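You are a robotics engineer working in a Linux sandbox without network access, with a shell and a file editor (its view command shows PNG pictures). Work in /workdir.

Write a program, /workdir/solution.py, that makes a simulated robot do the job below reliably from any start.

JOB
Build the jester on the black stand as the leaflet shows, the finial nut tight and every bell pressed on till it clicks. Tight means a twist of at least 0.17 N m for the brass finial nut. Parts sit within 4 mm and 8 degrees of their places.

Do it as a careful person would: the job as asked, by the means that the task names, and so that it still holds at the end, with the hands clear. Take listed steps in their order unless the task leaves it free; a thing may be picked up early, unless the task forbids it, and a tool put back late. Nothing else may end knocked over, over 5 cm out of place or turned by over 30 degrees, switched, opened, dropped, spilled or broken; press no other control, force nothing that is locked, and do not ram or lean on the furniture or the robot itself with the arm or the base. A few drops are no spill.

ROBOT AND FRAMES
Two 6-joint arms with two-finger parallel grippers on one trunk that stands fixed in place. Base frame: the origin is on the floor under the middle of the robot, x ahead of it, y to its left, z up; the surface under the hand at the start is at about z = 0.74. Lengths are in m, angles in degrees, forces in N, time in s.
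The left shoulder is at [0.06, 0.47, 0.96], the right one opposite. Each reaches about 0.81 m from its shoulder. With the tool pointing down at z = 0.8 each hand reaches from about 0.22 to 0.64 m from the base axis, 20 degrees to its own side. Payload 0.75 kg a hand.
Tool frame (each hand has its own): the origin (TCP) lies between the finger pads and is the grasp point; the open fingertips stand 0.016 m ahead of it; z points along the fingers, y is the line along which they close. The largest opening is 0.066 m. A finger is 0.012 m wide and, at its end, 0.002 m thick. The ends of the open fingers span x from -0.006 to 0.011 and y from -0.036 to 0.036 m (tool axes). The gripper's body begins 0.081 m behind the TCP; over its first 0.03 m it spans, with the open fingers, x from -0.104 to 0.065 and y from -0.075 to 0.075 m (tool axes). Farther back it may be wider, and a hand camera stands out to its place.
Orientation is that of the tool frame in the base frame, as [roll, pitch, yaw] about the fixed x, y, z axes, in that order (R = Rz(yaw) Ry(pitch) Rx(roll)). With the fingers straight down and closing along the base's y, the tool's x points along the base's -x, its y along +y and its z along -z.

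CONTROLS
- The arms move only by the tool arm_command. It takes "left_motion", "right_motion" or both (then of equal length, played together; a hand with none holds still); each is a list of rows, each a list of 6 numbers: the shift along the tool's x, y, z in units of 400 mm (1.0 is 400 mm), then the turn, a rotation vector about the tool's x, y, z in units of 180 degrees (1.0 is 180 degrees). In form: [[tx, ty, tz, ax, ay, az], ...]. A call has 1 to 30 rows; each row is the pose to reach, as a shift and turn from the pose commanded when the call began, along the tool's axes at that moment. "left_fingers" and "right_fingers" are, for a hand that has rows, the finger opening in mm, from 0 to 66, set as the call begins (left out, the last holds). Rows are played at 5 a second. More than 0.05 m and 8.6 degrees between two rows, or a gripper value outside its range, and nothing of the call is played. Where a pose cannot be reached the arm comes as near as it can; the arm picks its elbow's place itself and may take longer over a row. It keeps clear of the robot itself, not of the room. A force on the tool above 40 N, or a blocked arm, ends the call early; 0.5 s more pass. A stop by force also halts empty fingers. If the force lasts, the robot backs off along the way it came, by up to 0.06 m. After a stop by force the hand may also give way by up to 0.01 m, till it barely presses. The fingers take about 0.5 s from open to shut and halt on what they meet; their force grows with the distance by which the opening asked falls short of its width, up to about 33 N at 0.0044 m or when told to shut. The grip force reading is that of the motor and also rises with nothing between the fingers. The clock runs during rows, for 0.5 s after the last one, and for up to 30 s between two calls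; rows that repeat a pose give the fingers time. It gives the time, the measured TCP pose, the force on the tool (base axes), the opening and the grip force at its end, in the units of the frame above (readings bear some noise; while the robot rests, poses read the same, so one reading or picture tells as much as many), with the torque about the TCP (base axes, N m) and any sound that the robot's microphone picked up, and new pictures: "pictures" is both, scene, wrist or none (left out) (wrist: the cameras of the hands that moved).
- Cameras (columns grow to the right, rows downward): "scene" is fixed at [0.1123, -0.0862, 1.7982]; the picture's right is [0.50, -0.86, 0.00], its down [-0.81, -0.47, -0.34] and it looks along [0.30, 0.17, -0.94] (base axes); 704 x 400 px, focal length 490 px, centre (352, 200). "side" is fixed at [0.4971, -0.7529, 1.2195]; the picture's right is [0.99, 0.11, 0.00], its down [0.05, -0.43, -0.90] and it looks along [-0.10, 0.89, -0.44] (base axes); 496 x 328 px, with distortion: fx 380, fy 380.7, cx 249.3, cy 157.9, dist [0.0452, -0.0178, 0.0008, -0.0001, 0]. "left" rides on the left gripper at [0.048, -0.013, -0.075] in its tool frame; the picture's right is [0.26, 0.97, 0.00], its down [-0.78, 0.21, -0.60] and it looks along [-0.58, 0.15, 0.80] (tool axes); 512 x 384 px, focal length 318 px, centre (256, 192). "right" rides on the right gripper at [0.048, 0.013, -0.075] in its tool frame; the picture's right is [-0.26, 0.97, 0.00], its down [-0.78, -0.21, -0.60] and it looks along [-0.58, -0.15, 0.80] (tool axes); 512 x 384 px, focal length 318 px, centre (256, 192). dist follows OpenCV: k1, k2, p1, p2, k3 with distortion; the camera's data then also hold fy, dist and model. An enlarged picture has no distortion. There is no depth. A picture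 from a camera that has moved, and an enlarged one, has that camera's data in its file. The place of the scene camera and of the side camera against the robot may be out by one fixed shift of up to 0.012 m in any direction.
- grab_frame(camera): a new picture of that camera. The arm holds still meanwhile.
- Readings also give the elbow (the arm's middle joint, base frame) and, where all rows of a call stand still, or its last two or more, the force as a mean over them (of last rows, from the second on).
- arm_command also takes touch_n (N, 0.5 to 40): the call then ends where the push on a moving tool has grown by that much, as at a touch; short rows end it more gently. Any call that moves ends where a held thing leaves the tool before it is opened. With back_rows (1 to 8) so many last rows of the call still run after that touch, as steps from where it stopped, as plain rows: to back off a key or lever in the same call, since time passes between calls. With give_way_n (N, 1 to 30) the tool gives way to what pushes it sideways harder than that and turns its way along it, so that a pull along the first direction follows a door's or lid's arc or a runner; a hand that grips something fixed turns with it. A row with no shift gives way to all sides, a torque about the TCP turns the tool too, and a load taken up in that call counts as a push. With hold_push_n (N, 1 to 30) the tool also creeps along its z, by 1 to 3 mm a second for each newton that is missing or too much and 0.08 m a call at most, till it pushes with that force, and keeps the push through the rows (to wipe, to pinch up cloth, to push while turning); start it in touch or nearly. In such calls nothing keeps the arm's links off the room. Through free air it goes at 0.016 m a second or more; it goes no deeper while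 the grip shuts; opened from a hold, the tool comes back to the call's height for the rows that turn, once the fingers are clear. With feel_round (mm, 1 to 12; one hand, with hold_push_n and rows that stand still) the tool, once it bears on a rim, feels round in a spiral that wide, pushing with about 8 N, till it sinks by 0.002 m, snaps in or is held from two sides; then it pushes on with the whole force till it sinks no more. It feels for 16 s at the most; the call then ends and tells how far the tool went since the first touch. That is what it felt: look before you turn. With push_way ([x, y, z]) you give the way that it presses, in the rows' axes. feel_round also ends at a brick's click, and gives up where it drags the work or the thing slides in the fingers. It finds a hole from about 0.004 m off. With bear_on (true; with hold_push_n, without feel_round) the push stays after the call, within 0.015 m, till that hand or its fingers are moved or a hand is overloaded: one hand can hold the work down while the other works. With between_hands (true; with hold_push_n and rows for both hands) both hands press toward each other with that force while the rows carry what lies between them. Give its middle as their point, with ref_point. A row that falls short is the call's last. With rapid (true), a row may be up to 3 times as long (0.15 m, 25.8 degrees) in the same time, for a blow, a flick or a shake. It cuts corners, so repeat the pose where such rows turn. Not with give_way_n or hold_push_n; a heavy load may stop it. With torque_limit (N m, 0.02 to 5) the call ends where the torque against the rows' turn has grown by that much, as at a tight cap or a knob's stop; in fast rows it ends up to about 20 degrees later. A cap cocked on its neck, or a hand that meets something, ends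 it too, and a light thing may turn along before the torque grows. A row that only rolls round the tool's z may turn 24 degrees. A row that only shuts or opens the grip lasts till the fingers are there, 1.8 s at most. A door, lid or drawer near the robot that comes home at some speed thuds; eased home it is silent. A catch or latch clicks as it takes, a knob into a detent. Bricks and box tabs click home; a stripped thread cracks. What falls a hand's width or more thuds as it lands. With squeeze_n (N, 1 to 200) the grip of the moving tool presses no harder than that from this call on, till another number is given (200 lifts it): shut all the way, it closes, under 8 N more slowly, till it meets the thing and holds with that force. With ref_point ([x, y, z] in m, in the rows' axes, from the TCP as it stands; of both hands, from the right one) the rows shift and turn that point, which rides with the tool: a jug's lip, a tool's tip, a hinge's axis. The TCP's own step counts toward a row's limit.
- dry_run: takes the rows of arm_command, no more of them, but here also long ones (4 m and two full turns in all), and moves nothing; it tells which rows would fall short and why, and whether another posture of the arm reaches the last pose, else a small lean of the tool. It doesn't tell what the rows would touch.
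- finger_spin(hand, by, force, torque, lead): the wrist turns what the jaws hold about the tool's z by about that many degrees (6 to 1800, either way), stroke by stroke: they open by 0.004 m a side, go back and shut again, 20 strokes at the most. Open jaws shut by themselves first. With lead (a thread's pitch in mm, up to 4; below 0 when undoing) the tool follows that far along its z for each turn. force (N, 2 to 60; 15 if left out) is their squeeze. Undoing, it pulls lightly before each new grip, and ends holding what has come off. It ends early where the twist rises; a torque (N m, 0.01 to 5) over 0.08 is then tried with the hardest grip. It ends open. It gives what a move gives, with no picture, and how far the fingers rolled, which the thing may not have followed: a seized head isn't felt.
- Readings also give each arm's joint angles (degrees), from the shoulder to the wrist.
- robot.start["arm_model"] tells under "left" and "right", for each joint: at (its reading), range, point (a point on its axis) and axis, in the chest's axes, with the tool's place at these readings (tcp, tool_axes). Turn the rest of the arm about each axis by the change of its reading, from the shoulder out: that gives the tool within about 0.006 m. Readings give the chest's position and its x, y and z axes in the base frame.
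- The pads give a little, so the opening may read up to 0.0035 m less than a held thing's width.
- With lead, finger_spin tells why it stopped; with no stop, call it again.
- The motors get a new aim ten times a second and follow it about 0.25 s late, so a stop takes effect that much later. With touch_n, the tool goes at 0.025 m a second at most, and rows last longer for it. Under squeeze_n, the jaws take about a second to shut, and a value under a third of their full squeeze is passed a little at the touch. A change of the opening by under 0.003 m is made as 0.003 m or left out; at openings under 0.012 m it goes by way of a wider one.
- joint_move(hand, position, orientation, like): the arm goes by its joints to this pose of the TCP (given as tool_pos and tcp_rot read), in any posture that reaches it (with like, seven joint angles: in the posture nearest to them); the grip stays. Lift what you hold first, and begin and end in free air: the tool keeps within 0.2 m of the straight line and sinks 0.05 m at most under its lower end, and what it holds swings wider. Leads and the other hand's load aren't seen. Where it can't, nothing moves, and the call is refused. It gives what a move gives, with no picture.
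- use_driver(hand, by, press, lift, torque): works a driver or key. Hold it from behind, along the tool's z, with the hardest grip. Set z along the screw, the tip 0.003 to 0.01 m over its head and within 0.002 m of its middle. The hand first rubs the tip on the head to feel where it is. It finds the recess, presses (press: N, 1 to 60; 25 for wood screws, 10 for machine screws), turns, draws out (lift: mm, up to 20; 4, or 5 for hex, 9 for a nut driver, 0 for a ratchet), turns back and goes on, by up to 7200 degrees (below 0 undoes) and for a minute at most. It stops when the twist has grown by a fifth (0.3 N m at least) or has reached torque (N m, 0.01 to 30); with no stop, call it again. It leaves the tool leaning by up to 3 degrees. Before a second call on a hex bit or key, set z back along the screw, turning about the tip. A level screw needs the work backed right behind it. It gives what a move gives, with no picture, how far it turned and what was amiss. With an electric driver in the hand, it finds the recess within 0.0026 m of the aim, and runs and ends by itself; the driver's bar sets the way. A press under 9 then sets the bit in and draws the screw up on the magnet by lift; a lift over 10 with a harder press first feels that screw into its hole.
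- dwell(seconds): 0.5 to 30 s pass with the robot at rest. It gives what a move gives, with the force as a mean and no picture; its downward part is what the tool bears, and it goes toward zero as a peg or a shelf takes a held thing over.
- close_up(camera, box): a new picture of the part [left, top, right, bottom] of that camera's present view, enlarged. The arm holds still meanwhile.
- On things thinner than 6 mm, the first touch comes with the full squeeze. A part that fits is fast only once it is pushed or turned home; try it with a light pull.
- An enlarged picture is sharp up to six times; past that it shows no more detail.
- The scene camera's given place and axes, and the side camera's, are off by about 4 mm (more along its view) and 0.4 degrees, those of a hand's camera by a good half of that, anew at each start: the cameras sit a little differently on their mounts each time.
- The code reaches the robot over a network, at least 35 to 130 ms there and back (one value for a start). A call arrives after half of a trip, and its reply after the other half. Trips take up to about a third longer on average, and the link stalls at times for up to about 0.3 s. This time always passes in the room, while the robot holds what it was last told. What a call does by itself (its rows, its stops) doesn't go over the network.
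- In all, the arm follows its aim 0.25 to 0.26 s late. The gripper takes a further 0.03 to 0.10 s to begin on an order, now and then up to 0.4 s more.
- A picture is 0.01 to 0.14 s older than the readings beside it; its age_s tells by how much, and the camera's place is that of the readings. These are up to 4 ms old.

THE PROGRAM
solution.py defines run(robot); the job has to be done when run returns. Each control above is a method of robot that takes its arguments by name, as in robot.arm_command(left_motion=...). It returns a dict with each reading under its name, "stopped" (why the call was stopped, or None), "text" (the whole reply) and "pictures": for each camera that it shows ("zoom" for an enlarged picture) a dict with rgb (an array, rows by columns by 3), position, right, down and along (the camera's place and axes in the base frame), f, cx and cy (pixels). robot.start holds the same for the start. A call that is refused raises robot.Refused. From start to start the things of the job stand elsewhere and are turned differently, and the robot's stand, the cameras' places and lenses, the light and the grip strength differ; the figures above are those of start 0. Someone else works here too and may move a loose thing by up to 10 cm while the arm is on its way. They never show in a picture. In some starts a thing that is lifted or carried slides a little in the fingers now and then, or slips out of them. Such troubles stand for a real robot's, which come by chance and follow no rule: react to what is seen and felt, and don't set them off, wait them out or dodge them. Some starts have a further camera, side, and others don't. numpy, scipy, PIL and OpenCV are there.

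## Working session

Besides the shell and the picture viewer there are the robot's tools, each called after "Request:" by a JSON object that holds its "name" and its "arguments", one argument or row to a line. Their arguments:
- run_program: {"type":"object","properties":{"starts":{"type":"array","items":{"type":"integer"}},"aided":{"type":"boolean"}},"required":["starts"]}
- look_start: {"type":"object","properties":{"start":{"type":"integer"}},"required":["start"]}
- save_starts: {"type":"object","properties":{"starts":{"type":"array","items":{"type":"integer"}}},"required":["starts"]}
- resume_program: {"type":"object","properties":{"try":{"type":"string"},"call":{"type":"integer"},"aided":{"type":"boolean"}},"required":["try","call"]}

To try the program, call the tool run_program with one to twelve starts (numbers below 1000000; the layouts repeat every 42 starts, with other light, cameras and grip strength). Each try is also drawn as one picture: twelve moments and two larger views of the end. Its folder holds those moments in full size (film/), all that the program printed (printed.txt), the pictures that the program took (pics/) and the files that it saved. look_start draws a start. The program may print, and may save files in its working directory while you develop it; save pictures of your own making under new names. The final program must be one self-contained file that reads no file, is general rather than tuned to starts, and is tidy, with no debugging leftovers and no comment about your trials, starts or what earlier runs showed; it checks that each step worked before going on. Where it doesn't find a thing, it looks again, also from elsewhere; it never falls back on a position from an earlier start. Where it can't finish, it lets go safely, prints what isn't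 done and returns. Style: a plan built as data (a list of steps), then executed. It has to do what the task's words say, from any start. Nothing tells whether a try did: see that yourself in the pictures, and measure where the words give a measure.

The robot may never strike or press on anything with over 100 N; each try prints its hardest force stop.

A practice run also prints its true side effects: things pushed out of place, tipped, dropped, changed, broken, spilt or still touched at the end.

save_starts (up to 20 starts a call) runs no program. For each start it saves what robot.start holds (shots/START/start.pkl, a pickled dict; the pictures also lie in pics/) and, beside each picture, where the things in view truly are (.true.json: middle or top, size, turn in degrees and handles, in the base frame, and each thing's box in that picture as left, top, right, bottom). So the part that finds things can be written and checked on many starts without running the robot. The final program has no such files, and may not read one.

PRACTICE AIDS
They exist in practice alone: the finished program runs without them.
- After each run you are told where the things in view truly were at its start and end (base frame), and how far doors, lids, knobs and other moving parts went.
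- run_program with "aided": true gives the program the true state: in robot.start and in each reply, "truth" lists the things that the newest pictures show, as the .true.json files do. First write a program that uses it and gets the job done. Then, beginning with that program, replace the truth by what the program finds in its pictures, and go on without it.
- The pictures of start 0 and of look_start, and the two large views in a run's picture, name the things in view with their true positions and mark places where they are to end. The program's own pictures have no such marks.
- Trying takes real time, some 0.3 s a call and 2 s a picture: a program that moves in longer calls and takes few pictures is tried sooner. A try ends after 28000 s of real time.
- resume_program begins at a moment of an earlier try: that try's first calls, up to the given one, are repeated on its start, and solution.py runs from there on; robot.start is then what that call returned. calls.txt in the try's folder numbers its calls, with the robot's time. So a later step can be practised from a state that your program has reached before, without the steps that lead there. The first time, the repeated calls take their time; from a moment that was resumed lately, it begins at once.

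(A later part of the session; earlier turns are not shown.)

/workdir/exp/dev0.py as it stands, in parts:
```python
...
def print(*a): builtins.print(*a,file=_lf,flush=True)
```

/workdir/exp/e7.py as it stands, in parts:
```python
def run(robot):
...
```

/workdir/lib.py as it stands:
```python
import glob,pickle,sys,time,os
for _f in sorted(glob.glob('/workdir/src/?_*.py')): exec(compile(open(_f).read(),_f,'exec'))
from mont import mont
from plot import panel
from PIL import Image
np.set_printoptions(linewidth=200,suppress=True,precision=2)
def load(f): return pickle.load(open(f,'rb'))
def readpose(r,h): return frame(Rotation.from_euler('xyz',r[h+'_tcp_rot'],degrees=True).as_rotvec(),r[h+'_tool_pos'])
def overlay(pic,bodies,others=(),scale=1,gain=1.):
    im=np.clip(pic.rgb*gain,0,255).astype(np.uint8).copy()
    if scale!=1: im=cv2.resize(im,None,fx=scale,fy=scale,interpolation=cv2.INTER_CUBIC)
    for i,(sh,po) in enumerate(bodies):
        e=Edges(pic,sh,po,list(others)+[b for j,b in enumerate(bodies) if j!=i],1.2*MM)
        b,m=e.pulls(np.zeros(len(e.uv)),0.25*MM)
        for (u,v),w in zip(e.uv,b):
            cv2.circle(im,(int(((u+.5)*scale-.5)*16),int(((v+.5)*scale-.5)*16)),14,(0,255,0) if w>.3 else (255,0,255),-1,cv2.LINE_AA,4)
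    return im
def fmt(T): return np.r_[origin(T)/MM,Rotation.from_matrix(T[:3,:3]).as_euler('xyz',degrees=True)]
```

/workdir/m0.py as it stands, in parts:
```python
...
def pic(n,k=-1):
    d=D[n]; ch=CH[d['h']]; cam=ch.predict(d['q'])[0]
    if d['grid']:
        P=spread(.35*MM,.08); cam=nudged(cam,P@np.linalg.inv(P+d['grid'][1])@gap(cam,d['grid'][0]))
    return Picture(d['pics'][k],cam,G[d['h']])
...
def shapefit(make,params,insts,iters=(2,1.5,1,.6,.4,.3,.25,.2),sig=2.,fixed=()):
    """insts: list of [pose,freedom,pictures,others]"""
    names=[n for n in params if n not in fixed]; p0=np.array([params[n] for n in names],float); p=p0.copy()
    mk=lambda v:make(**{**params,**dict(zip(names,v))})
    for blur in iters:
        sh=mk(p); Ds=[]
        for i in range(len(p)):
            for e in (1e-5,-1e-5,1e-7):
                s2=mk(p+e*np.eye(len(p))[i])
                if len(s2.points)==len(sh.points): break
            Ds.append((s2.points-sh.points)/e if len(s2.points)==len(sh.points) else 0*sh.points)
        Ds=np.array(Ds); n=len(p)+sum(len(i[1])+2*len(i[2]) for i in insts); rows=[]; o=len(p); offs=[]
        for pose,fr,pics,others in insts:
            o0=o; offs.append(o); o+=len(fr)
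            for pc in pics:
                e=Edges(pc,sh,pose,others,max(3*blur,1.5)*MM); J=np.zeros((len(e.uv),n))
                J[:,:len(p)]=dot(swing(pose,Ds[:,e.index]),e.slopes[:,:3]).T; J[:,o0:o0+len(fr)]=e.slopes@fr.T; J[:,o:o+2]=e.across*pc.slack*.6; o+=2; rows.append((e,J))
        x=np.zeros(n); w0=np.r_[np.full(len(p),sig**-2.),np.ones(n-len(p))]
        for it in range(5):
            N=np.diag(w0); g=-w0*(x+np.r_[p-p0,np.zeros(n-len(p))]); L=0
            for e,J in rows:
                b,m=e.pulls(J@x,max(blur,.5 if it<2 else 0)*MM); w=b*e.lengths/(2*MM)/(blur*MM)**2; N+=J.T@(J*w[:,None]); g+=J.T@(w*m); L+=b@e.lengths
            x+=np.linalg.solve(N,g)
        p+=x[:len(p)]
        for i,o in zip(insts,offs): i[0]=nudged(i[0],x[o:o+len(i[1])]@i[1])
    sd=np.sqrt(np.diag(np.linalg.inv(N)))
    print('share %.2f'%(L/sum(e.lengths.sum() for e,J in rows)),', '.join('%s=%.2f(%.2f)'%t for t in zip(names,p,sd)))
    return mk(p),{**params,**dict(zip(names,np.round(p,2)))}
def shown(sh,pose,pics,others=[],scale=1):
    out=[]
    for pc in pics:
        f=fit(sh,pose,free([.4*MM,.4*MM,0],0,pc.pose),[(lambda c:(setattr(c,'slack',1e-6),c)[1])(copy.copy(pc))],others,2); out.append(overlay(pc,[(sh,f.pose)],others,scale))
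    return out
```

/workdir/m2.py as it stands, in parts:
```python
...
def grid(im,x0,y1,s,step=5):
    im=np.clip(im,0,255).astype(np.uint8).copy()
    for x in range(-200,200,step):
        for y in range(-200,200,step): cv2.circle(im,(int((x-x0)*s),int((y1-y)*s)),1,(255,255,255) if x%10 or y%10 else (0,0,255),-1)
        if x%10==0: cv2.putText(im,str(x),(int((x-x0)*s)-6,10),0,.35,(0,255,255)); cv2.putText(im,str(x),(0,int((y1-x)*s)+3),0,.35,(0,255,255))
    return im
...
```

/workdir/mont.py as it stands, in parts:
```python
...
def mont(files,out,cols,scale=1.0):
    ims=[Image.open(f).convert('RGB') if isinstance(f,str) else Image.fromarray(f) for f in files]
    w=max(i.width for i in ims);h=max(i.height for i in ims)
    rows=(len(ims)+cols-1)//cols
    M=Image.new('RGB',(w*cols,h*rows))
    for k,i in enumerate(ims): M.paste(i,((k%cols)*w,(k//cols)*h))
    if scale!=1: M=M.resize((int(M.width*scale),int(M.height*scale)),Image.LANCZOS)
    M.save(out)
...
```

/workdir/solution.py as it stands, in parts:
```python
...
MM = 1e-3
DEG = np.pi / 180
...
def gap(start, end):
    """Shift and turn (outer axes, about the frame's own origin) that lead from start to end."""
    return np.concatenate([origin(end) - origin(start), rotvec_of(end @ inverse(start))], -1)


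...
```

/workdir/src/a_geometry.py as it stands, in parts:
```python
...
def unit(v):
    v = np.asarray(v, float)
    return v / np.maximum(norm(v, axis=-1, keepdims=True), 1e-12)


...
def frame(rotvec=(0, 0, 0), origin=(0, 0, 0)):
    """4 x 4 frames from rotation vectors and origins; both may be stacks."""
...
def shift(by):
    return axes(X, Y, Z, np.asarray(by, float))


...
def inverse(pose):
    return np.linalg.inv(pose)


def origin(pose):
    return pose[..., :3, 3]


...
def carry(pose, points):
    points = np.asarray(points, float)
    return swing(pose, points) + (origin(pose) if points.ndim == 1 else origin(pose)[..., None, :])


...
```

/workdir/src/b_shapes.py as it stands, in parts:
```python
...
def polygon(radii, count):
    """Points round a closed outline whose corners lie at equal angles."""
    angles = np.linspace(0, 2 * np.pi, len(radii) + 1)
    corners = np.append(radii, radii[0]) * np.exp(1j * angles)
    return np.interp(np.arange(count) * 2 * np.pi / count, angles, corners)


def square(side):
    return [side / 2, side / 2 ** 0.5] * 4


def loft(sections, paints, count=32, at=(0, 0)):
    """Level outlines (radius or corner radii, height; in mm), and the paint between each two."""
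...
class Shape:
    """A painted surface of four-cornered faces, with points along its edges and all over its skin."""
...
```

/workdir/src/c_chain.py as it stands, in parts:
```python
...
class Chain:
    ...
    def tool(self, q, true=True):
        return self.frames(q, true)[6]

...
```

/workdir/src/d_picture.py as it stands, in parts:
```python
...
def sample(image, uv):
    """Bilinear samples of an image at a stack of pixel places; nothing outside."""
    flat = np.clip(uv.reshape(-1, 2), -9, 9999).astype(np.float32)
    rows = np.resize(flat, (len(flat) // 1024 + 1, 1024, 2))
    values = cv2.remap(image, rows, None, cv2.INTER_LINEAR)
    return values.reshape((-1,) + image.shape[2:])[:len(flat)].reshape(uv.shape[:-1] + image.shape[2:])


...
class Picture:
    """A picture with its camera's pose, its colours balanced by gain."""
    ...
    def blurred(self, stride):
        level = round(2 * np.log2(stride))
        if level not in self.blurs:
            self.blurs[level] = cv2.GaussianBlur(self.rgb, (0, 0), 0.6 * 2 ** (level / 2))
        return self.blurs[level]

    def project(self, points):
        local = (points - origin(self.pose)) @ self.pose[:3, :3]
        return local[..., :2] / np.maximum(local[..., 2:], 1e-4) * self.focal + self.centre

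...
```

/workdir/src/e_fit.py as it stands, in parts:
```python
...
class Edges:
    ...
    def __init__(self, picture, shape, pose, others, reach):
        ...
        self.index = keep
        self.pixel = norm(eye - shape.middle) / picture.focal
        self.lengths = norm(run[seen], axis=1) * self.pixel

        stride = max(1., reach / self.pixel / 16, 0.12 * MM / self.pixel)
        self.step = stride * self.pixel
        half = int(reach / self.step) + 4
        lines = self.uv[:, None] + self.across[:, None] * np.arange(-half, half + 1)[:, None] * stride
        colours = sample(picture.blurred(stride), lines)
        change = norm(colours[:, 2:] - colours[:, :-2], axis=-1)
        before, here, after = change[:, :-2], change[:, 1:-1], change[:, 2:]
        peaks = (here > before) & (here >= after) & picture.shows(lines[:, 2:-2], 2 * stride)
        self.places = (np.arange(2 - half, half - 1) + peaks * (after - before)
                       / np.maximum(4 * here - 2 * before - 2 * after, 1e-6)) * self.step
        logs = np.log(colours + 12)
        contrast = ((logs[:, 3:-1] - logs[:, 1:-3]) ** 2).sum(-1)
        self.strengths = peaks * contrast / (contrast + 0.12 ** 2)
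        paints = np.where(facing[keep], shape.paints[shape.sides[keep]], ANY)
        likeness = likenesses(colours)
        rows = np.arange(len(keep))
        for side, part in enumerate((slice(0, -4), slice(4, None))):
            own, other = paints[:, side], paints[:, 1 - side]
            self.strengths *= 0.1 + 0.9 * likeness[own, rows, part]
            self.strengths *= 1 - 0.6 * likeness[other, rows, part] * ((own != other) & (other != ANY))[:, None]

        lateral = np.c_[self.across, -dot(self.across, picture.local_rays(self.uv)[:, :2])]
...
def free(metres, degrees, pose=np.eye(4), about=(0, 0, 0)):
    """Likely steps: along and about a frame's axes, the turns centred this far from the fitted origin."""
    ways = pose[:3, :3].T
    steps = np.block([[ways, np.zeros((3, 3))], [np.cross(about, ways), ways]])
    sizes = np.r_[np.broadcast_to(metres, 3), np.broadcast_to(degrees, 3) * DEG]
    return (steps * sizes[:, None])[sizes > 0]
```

View /workdir/v/a.png

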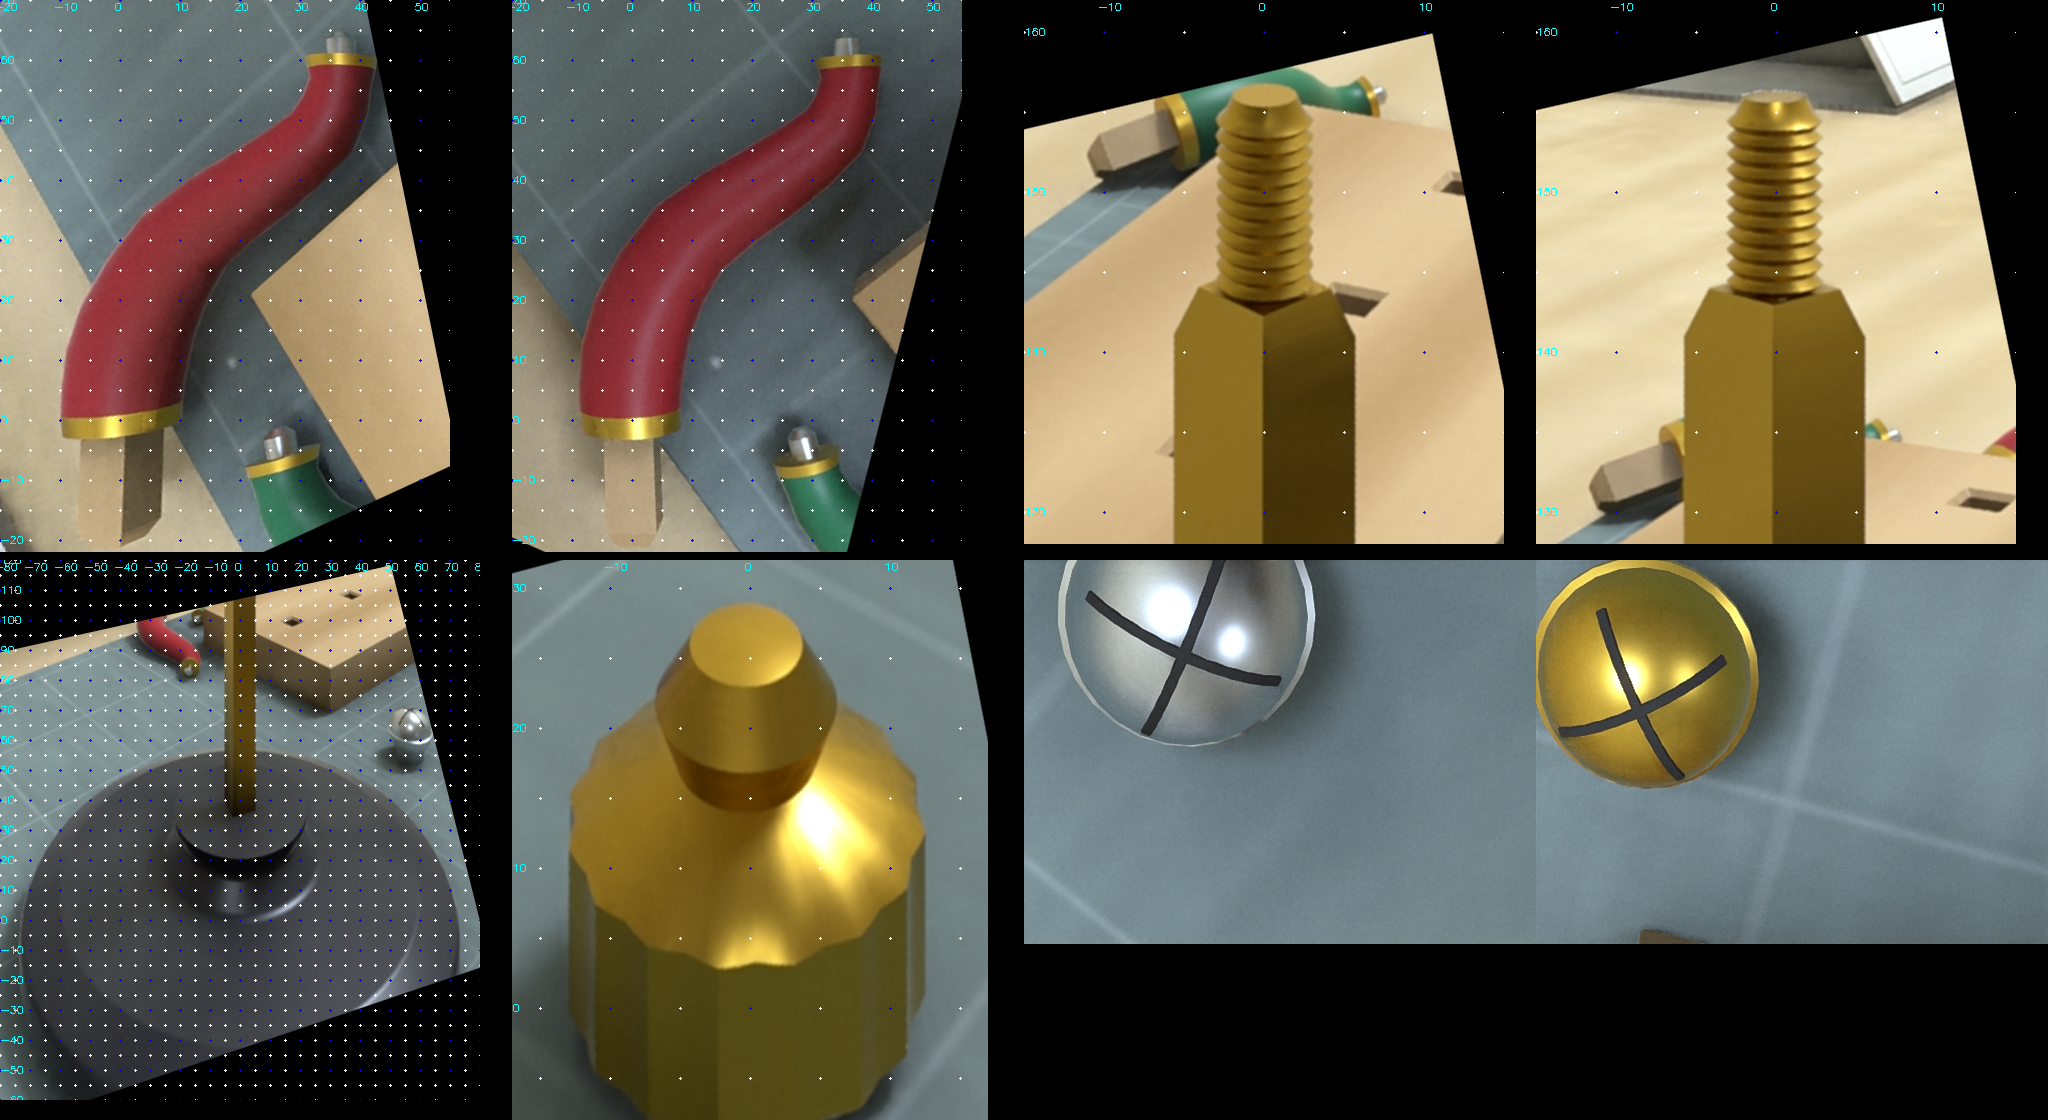

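```bash
cd /workdir && cat > m3.py <<'E'
exec(open('m0.py').read())
def stand(R,z1,R2,z2,rn,zn,rm,zm,rc,zc,zt,s,zs,s2,zs2,rt,ze,re,top):
    return Shape(loft([(R,0),(R,z1),(R2,z2),(rn,zn),(rm,zm),(rc,zc),(rc,zt),(square(s),zt)],DARK,48),loft([(square(s),zt),(square(s),zs),(square(s2),zs2),(.01,zs2)],YELLOW,8),loft([(rt,zs2),(rt,ze),(re,top),(.01,top)],YELLOW,16))
def nut(r,z1,rn,zn,rk,zk,rt,top): return Shape(loft([(.01,0),(r,0),(r,z1),(rn,zn),(rk,zk),(rt,top),(.01,top)],YELLOW),grain=1.5*MM)
def bell(rc,R,zc,rr,w,paint=ANY):
    a0=-np.arccos(rc/R); arc=lambda a,b,n:[(R*np.cos(t),zc+R*np.sin(t)) for t in np.linspace(a,b,n)]
    return Shape(loft([(.01,0),(rc,0),*arc(a0,-w/R,5),(rr,zc),*arc(w/R,1.57,9)],int(paint),24),grain=1.5*MM)
def horn(paint=RED,**p):
    n=6; xs=[0]+[p[f'x{i}'] for i in range(1,n)]+[p['xt']]; zs=[p['zr']]+[p[f'z{i}'] for i in range(1,n)]+[p['zt']]; rs=[p[f'r{i}'] for i in range(n+1)]
    c=CubicSpline(np.arange(n+1),np.c_[xs,zs,rs],bc_type=((1,[0,12.5,0]),(1,[0,10,0]))); u=np.linspace(0,n,25); x,z,r=c(u).T; d=unit(c(u,1)[:,:2]); ring=polygon([1]*20,20)*r[:,None]
    rings=np.stack([x[:,None]+ring.real*d[:,1:],ring.imag,z[:,None]-ring.real*d[:,:1]],-1)*MM
    at=(p['xt'],0)
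    return Shape((rings,int(paint)),loft([(.01,-p['L']),(square(p['s2']),-p['L']),(square(p['s']),-p['L1']),(square(p['s']),0)],WOOD,8),loft([(.01,0),(p['R'],0),(p['R'],p['zr']),(.01,p['zr'])],YELLOW,20),
      loft([(.01,p['zt']),(p['Rt'],p['zt']),(p['Rt'],p['zu']),(p['rp'],p['zu']),(p['rp'],p['zp']),(p['re'],p['top']),(.01,p['top'])],[YELLOW]*3+[ANY]*3,20,at),grain=1.5*MM)
out=[]
def go(mk,P,starts,fr,fixed=(),show=3,its=(1.5,1,.6,.4,.3,.25,.2)):
    I=[]
    for names,poses in starts:
        pics=[pic(n) for n in names]; sh=mk(**P); f=max((fit(sh,T,fr,pics) for T in poses),key=lambda f:f.length); I.append([f.pose,fr,pics,[]]); print(f.share,fmt(f.pose))
    sh,P=shapefit(mk,P,I,its,fixed=fixed); print(fmt(I[0][0])); out.extend(shown(sh,I[0][0],I[0][2][:show])); return P,I
up=lambda x,y,yaw=0:frame(Z*yaw*DEG,np.r_[x,y,749]*MM)
go(stand,dict(R=70,z1=10,R2=60,z2=15,rn=25,zn=18,rm=19,zm=27,rc=21,zc=34,zt=37,s=8,zs=141,s2=5.6,zs2=144,rt=2.85,ze=154.4,re=2,top=156),[([f'o_stand{k}' for k in (3,7,2,0,1,4,5,6)],[up(414.7,67.3,y) for y in (-22,23)])],free([MM,MM,0],[.1,.1,2]),its=(3,3,2,1.5,1,.6,.4,.3,.25,.2))
go(nut,dict(r=12.3,z1=12,rn=4.7,zn=17.5,rk=6.3,zk=21.7,rt=4,top=26.3),[([f'o_nut{k}' for k in (2,0,1,3,4)],[up(422.2,281.1)])],free([MM,MM,0],0),show=1)
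go(bell,dict(rc=6,R=9,zc=12.5,rr=9.5,w=.6,paint=ANY),[([f'o_bell0{k}' for k in (1,2,0,3,4)],[up(320.4,-101.7)])],free([2*MM,2*MM,0],0),('paint','w'),2)
go(bell,dict(rc=6,R=8,zc=12,rr=8.5,w=.6,paint=YELLOW),[([f'o_bell1{k}' for k in (1,2,0,3,4)],[up(434.4,-272.7)])],free([2*MM,2*MM,0],0),('paint','w'),2)
T=load('v/hornT.pkl')@shift(-2*MM*Z)
P=dict(x1=1.3,z1=16,x2=6.5,z2=28,x3=15.5,z3=37,x4=26,z4=43.5,x5=34,z5=51.5,xt=36.3,zt=61,r0=8,r1=8,r2=7.6,r3=7,r4=6.2,r5=5.4,r6=5,zr=3,L=18,L1=15,s=8,s2=5.6,R=8.3,Rt=5.4,zu=63,rp=2.3,zp=66,re=1.2,top=67.5)
P,I=go(horn,P,[([f'o_horn0{k}' for k in (1,3,0,4)],[T])],free(2*MM,[3,3,3]),('z1','z2','x3','x4','z5'),2)
mont(out,'v/a.png',4,.95)
E
python3 m3.py
```

```text
0.4422303864120775 [414.81  67.06 749.    -0.09  -0.14 -21.99]
share 0.50 R=69.94(0.03), z1=12.20(0.17), R2=60.00(2.00), z2=15.00(2.00), rn=24.28(0.08), zn=17.25(0.20), rm=19.81(0.10), zm=29.24(0.18), rc=22.07(0.03), zc=37.08(0.47), zt=37.62(0.14), s=7.98(0.02), zs=140.91(0.19), s2=5.60(2.00), zs2=143.99(0.09), rt=2.95(0.02), ze=154.44(0.10), re=1.84(0.08), top=152.78(0.13)
[414.99  67.11 749.    -0.05  -0.07 -21.83]
0.2577211342845854 [422.46 281.12 749.     0.     0.     0.  ]
share 0.43 r=12.48(0.02), z1=13.80(0.17), rn=4.87(0.25), zn=17.71(0.34), rk=6.53(0.04), zk=21.78(0.18), rt=4.04(0.03), top=25.82(0.17)
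[422.54 281.13 749.     0.     0.     0.  ]
0.6501117402107315 [ 320.66 -100.96  749.      0.      0.      0.  ]
share 0.78 rc=6.23(0.07), R=9.39(0.03), zc=12.18(0.11), rr=9.84(0.03)
[ 320.56 -101.25  749.      0.      0.      0.  ]
0.3917872350074725 [ 434.33 -272.44  749.      0.      0.      0.  ]
share 0.51 rc=6.11(0.07), R=8.36(0.03), zc=11.35(0.11), rr=8.99(0.03)
[ 434.05 -272.42  749.      0.      0.      0.  ]
0.4195467394601494 [ 610.43  -48.39  757.44   88.91    6.95 -142.19]
share 0.62 x1=1.30(0.07), x2=7.42(0.09), z3=35.77(0.10), z4=42.73(0.14), x5=35.06(0.19), xt=36.66(0.17), zt=60.13(0.12), r0=8.57(0.05), r1=8.56(0.04), r2=7.75(0.04), r3=7.08(0.04), r4=6.33(0.04), r5=5.30(0.04), r6=4.64(0.06), zr=3.48(0.08), L=18.55(0.24), L1=16.19(0.13), s=8.59(0.09), s2=6.06(0.58), R=8.24(0.07), Rt=5.25(0.08), zu=61.81(0.12), rp=0.00(0.05), zp=65.96(0.56), re=0.14(0.50), top=65.97(0.22)
[ 610.06  -47.53  757.5    89.18    6.2  -142.3 ]
```

View /workdir/v/a.png

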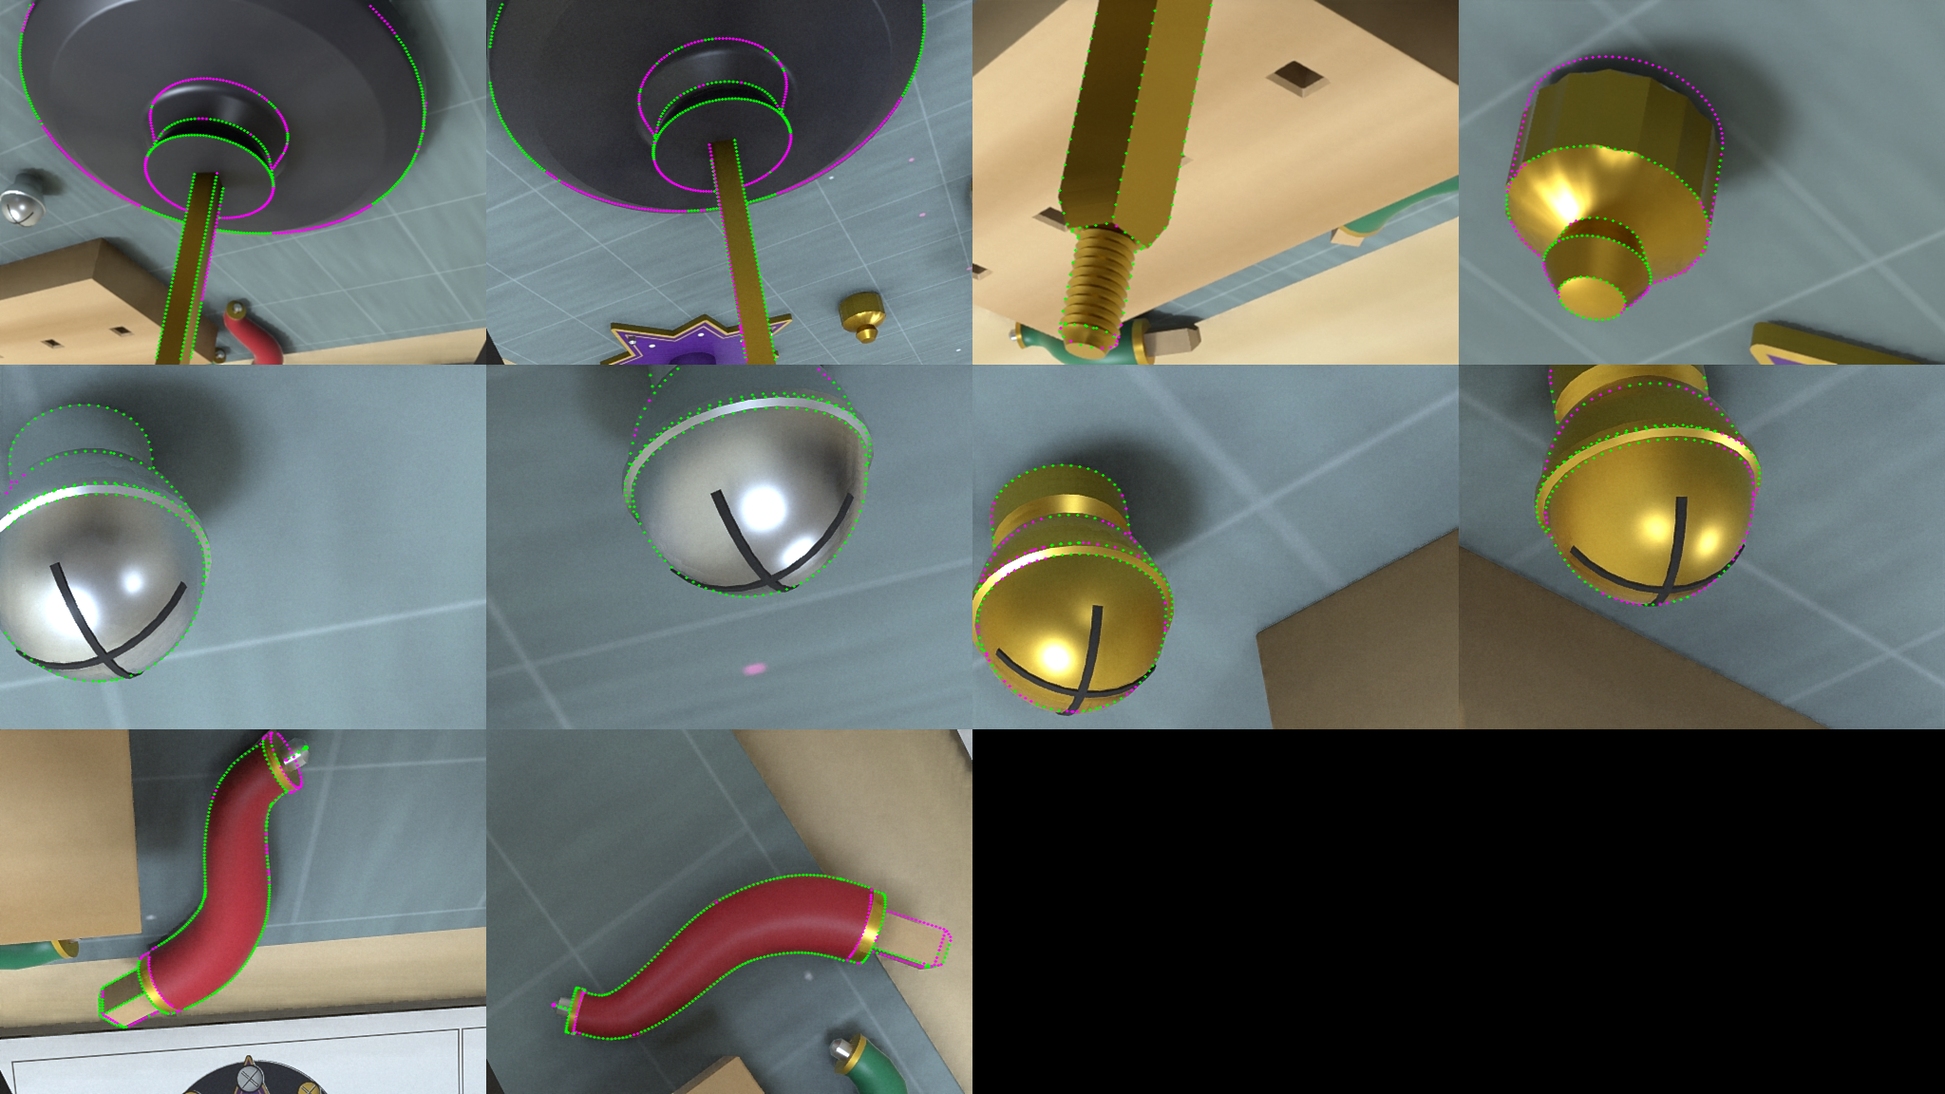

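```bash
cd /workdir && python3 - <<'E'
s=open('/workdir/src/e_fit.py').read()
s=s.replace("        colours = sample(picture.blurred(stride), lines)\n","        colours = sample(picture.blurred(stride), lines + np.multiply.outer([-0.4, 0, 0.4], run[seen, None])).mean(0)\n")
s=s.replace("        self.strengths = peaks * contrast / (contrast + 0.12 ** 2)\n","        floor = 0.07 ** 2 + 20 * (np.percentile(contrast, 30) if contrast.size else 0)\n        self.strengths = peaks * contrast ** 2 / (contrast ** 2 + min(floor, 0.2 ** 2) ** 2)\n")
open('/workdir/src/e_fit.py','w').write(s)
E
cat > m4.py <<'E'
__name__='x'; exec(open('m2.py').read())
out=[]
def rect(n,plane,off,s,a0,a1,z0,z1):
    p=pic(n); q,w=D[n]['other']['left']; T=CH['left'].tool(q); a,z=np.meshgrid(np.arange(a0,a1,1/s),np.arange(z1,z0,-1/s))
    e=carry(inverse(T),origin(p.pose)); print(n,w,e/MM)
    P=np.stack([a,0*a+off*np.sign(e[1])*w/MM/2,z],-1) if plane=='xz' else np.stack([0*a+off,a,z],-1)
    out.append(grid(2*sample(p.rgb,p.project(carry(T,P*MM))),a0,z1,s,5 if s>4 else 10))
rect('o_hand1a','xz',1,6,-40,40,-70,25); rect('o_hand4a','xz',1,6,-40,40,-70,25); rect('o_hand2a','yz',0,6,-40,40,-70,25); rect('o_hand3a','xz',-1,6,-40,40,-70,25)
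rect('o_hand1b','xz',0,2.2,-130,90,-230,25);rect('o_hand4b','xz',0,2.2,-130,90,-230,25);rect('o_hand2b','yz',0,2.2,-110,110,-230,25)
out.append(np.clip(pic('o_nut0',0).rgb*1.6,0,255).astype(np.uint8))
mont(out,'v/a.png',4)
E
python3 m4.py; ls runs/004_start3 | tr '\n' ' '
```

```text
o_hand1a 0.0157 [ -20.72 -179.01  -52.55]
o_hand4a 0.0163 [-179.07   19.55  -55.81]
o_hand2a 0.0157 [178.9  -20.13 -54.08]
o_hand3a 0.0659 [ 111.74 -140.8   -53.79]
o_hand1b 0.0157 [ -21.9  -297.68  -73.05]
o_hand4b 0.0163 [-298.86   21.25  -73.91]
o_hand2b 0.0157 [297.57 -22.97 -72.11]
cal_left00.pkl cal_left00.png cal_left01.pkl cal_left01.png cal_left02.pkl cal_left02.png cal_left03.pkl cal_left03.png cal_left04.pkl cal_left04.png cal_left05.pkl cal_left05.png cal_left06.pkl cal_left06.png cal_left07.pkl cal_left07.png cal_left08.pkl cal_left08.png cal_left09.pkl cal_left09.png cal_left10.pkl cal_left10.png cal_left11.pkl cal_left11.png cal_left12.pkl cal_left12.png cal_left13.pkl cal_left13.png cal_left14.pkl cal_left14.png cal_left15.pkl cal_left15.png cal_left16.pkl cal_left16.png cal_left17.pkl cal_left17.png cal_left18.pkl cal_left18.png cal_left19.pkl cal_left19.png cal_left20.pkl cal_left20.png cal_left21.pkl cal_left21.png cal_left22.pkl cal_left22.png cal_left23.pkl cal_left23.png cal_left24.pkl cal_left24.png cal_left25.pkl cal_left25.png cal_left26.pkl cal_left26.png cal_left27.pkl cal_left27.png cal_left28.pkl cal_left28.png cal_left29.pkl cal_left29.png cal_right00.pkl cal_right00.png cal_right01.pkl cal_right01.png cal_right02.pkl cal_right02.png cal_right03.pkl cal_right03.png cal_right04.pkl cal_right04.png cal_right05.pkl cal_right05.png cal_right06.pkl cal_right06.png cal_right07.pkl cal_right07.png cal_right08.pkl cal_right08.png cal_right09.pkl cal_right09.png cal_right10.pkl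 cal_right10.png cal_right11.pkl cal_right11.png cal_right12.pkl cal_right12.png cal_right13.pkl cal_right13.png cal_right14.pkl cal_right14.png cal_right15.pkl cal_right15.png cal_right16.pkl cal_right16.png cal_right17.pkl cal_right17.png cal_right18.pkl cal_right18.png cal_right19.pkl cal_right19.png cal_right20.pkl cal_right20.png cal_right21.pkl cal_right21.png cal_right22.pkl cal_right22.png cal_right23.pkl cal_right23.png cal_right24.pkl cal_right24.png cal_right25.pkl cal_right25.png cal_right26.pkl cal_right26.png cal_right27.pkl cal_right27.png cal_right28.pkl cal_right28.png cal_right29.pkl cal_right29.png calls.txt film film.png fing_left00.pkl fing_left00.png fing_left10.pkl fing_left10.png fing_left18.pkl fing_left18.png fing_left28.pkl fing_left28.png fing_left40.pkl fing_left40.png fing_right00.pkl fing_right00.png fing_right10.pkl fing_right10.png fing_right18.pkl fing_right18.png fing_right28.pkl fing_right28.png fing_right40.pkl fing_right40.png log.txt pics printed.txt solution.py step_left00.pkl step_left00.png step_left01.pkl step_left01.png step_left02.pkl step_left02.png step_left03.pkl step_left03.png step_left04.pkl step_left04.png step_left05.pkl step_left05.png step_left06.pkl step_left06.png step_left07.pkl step_left07.png step_left08.pkl step_left08.png step_left09.pkl step_left09.png step_left10.pkl step_left10.png step_left11.pkl step_left11.png step_left12.pkl step_left12.png step_left13.pkl step_left13.png step_left14.pkl step_left14.png step_left15.pkl step_left15.png step_left16.pkl step_left16.png step_left17.pkl step_left17.png step_left18.pkl step_left18.png step_left19.pkl step_left19.png step_left20.pkl step_left20.png step_left21.pkl step_left21.png step_left22.pkl step_left22.png step_left23.pkl step_left23.png step_left24.pkl step_left24.png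 step_left25.pkl step_left25.png step_left26.pkl step_left26.png step_left27.pkl step_left27.png step_left28.pkl step_left28.png step_left29.pkl step_left29.png step_right00.pkl step_right00.png step_right01.pkl step_right01.png step_right02.pkl step_right02.png step_right03.pkl step_right03.png step_right04.pkl step_right04.png step_right05.pkl step_right05.png step_right06.pkl step_right06.png step_right07.pkl step_right07.png step_right08.pkl step_right08.png step_right09.pkl step_right09.png step_right10.pkl step_right10.png step_right11.pkl step_right11.png step_right12.pkl step_right12.png step_right13.pkl step_right13.png step_right14.pkl step_right14.png step_right15.pkl step_right15.png step_right16.pkl step_right16.png step_right17.pkl step_right17.png step_right18.pkl step_right18.png step_right19.pkl step_right19.png step_right20.pkl step_right20.png step_right21.pkl step_right21.png step_right22.pkl step_right22.png step_right23.pkl step_right23.png step_right24.pkl step_right24.png step_right25.pkl step_right25.png step_right26.pkl step_right26.png step_right27.pkl step_right27.png step_right28.pkl step_right28.png step_right29.pkl step_right29.png tile00.pkl tile00.png tile01.pkl tile01.png tile02.pkl tile02.png tile03.pkl tile03.png tile04.pkl tile04.png tile05.pkl tile05.png tile06.pkl tile06.png tile07.pkl tile07.png tile08.pkl tile08.png tile09.pkl tile09.png tile10.pkl tile10.png tile11.pkl tile11.png tile12.pkl tile12.png tile13.pkl tile13.png tile14.pkl tile14.png tile15.pkl tile15.png tile16.pkl tile16.png tile17.pkl tile17.png tile18.pkl tile18.png tile19.pkl tile19.png tile20.pkl tile20.png tile21.pkl tile21.png tile22.pkl tile22.png tile23.pkl tile23.png 
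```

View /workdir/v/a.png

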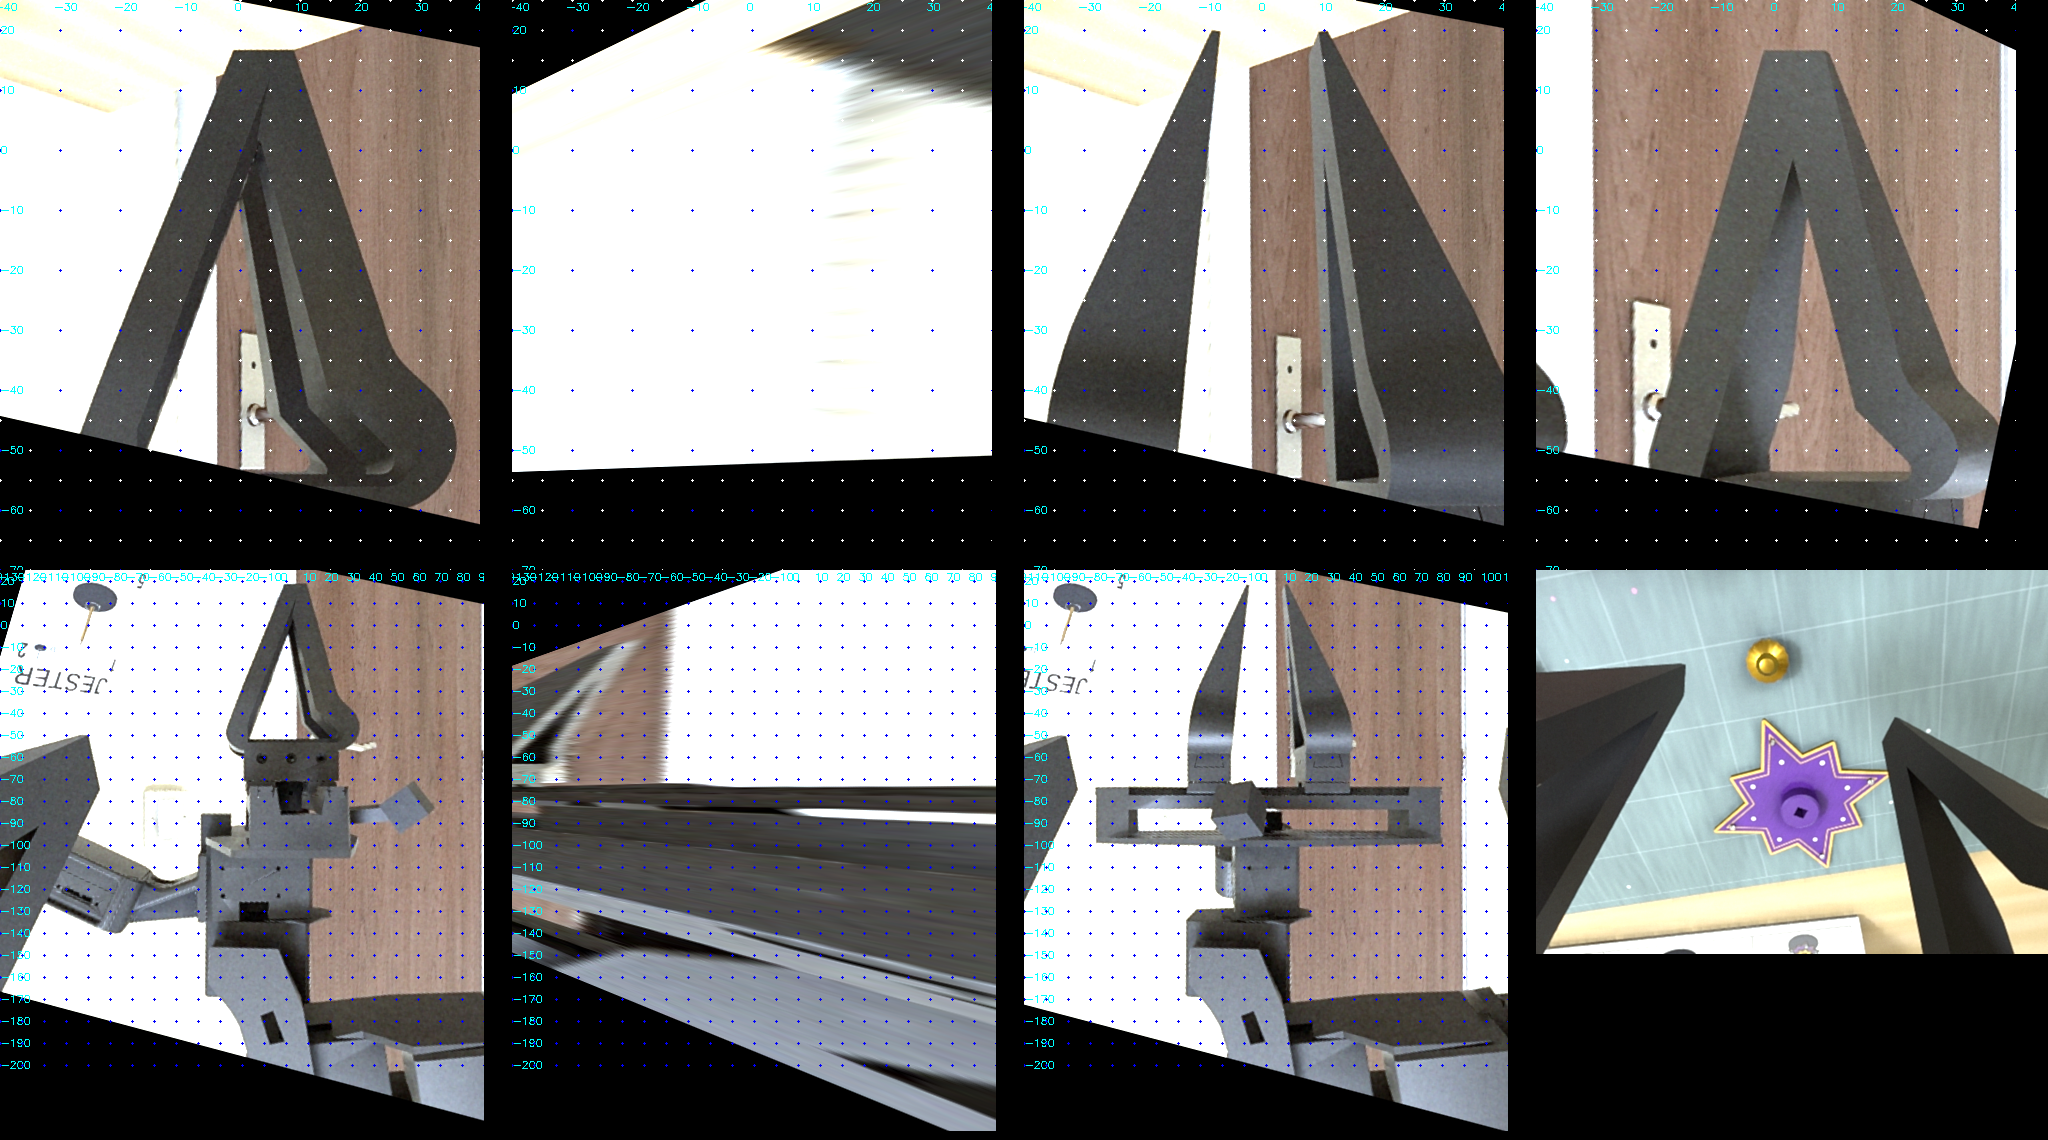

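```bash
cd /workdir && python3 - <<'E'
s=open('m0.py').read()
a=s.index("    mk=lambda v:"); b=s.index("            o0=o; offs")
s=s[:a]+'''    mk=lambda v,*a:make(*a,**{**params,**dict(zip(names,v))})
    for blur in iters:
        SH={}
        for key in {tuple(i[4:]) for i in insts}:
          sh=mk(p,*key); Ds=[]
          for i in range(len(p)):
            for e in (1e-5,-1e-5,1e-7):
                s2=mk(p+e*np.eye(len(p))[i],*key)
                if len(s2.points)==len(sh.points): break
            Ds.append((s2.points-sh.points)/e if len(s2.points)==len(sh.points) else 0*sh.points)
          SH[key]=sh,np.array(Ds)
        n=len(p)+sum(len(i[1])+2*len(i[2]) for i in insts); rows=[]; o=len(p); offs=[]
        for pose,fr,pics,others,*key in insts:
            sh,Ds=SH[tuple(key)]
'''+s[b:]
s=s.replace("return mk(p),{","return mk(p,*insts[0][4:]),{").replace("p=p0.copy()","p=p0+np.random.rand(len(p0))*1e-3")
open('m0.py','w').write(s)
E
cat > m5.py <<'E'
exec(open('m0.py').read())
def hand(w,zt,xa,xb,xa2,xb2,y0,y2,t0,t2,za,xs,sa,sb,xm,zb):
    L=lambda a,b,z:a+(b-a)*(zt-z)/(zt+38)
    out=[]
    for s in (1,-1):
        ys=lambda z:sorted([s*(w/2+L(y0,y2,z)),s*(w/2+L(t0,t2,max(z,-38)))])
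        sl=lambda e,z:xs+(e-xs)*(za-z)/(za+38)
        out.append(bar([(z,L(xa,xa2,z),L(xb,xb2,z),*ys(z)) for z in (za,zt)]))
        out.append(bar([(z,L(xa,xa2,z),sl(sa,z),*ys(z)) for z in (-55,-38,za)]))
        out.append(bar([(-55,20,xm,*ys(-55)),(zb,15,xm,*ys(zb))]+[(z,sl(sb,z),L(xb,xb2,z),*ys(z)) for z in (-38,za)]))
    return Shape(*out)
P=dict(zt=16,xa=-3,xb=8.5,xa2=-18,xb2=23,y0=0,y2=3,t0=1.5,t2=24,za=-2,xs=2.8,sa=-7,sb=12.5,xm=30,zb=-47)
I=[]
for n in range(20):
    st=load(f'shots/{n}/start.pkl')
    for h in ('left','right'):
        m=CH[h].mount; p=Picture(st['pictures'][h],m); p.slack=1e-6; I.append([np.eye(4),free(2*MM,.25,about=origin(m)),[p],[],66])
for n in ('o_hand1a','o_hand2a','o_hand4a','o_hand3a'):
    q,w=D[n]['other']['left']; I.append([CH['left'].tool(q),free(1.5*MM,.2),[pic(n)],[],round(w/MM)])
for n in ('fing_left10','fing_right28'):
    r=load(f'runs/004_start3/{n}.pkl'); h=n[5:-2]; r=r if isinstance(r,dict) else r[0]; p=Picture(r['pictures'][h],CH[h].mount); p.slack=1e-6; I.append([np.eye(4),free(2*MM,.25,about=origin(p.pose)),[p],[],r[h+'_gripper_width']/MM])
for i in I: i[0]=fit(hand(i[4],**P),i[0],i[1],i[2]).pose
for rep in range(2):
    sh,P=shapefit(hand,P,I,(1,.6,.4,.3,.25,.2),fixed=('zt',))
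    G_=np.array([gap(i[2][0].pose,inverse(i[0])@i[2][0].pose) for i in I])/([MM]*3+[DEG]*3); print(G_[:40:2].mean(0),G_[1:40:2].mean(0),G_[:40].std(0)); 
print(G_[[6,-2,7,-1]]); print(P)
for h in CH: print(CH[h].errors[6]/([MM]*3+[DEG]*3), gap(CH[h].mount,CH[h].lens)/([MM]*3+[DEG]*3))
mont([overlay(i[2][0],[(hand(i[4],**P),i[0])],gain=1.6) for i in I[:2]+I[-6:]],'v/a.png',4,.95)
E
python3 m5.py
```

```text
Traceback (most recent call last):
  File "/workdir/m5.py", line 21, in <module>
    r=load(f'runs/004_start3/{n}.pkl'); h=n[5:-2]; r=r if isinstance(r,dict) else r[0]; p=Picture(r['pictures'][h],CH[h].mount); p.slack=1e-6; I.append([np.eye(4),free(2*MM,.25,about=origin(p.pose)),[p],[],r[h+'_gripper_width']/MM])
                                                                                                  ~^^^^^^^^^^^^
KeyError: 'pictures'
```

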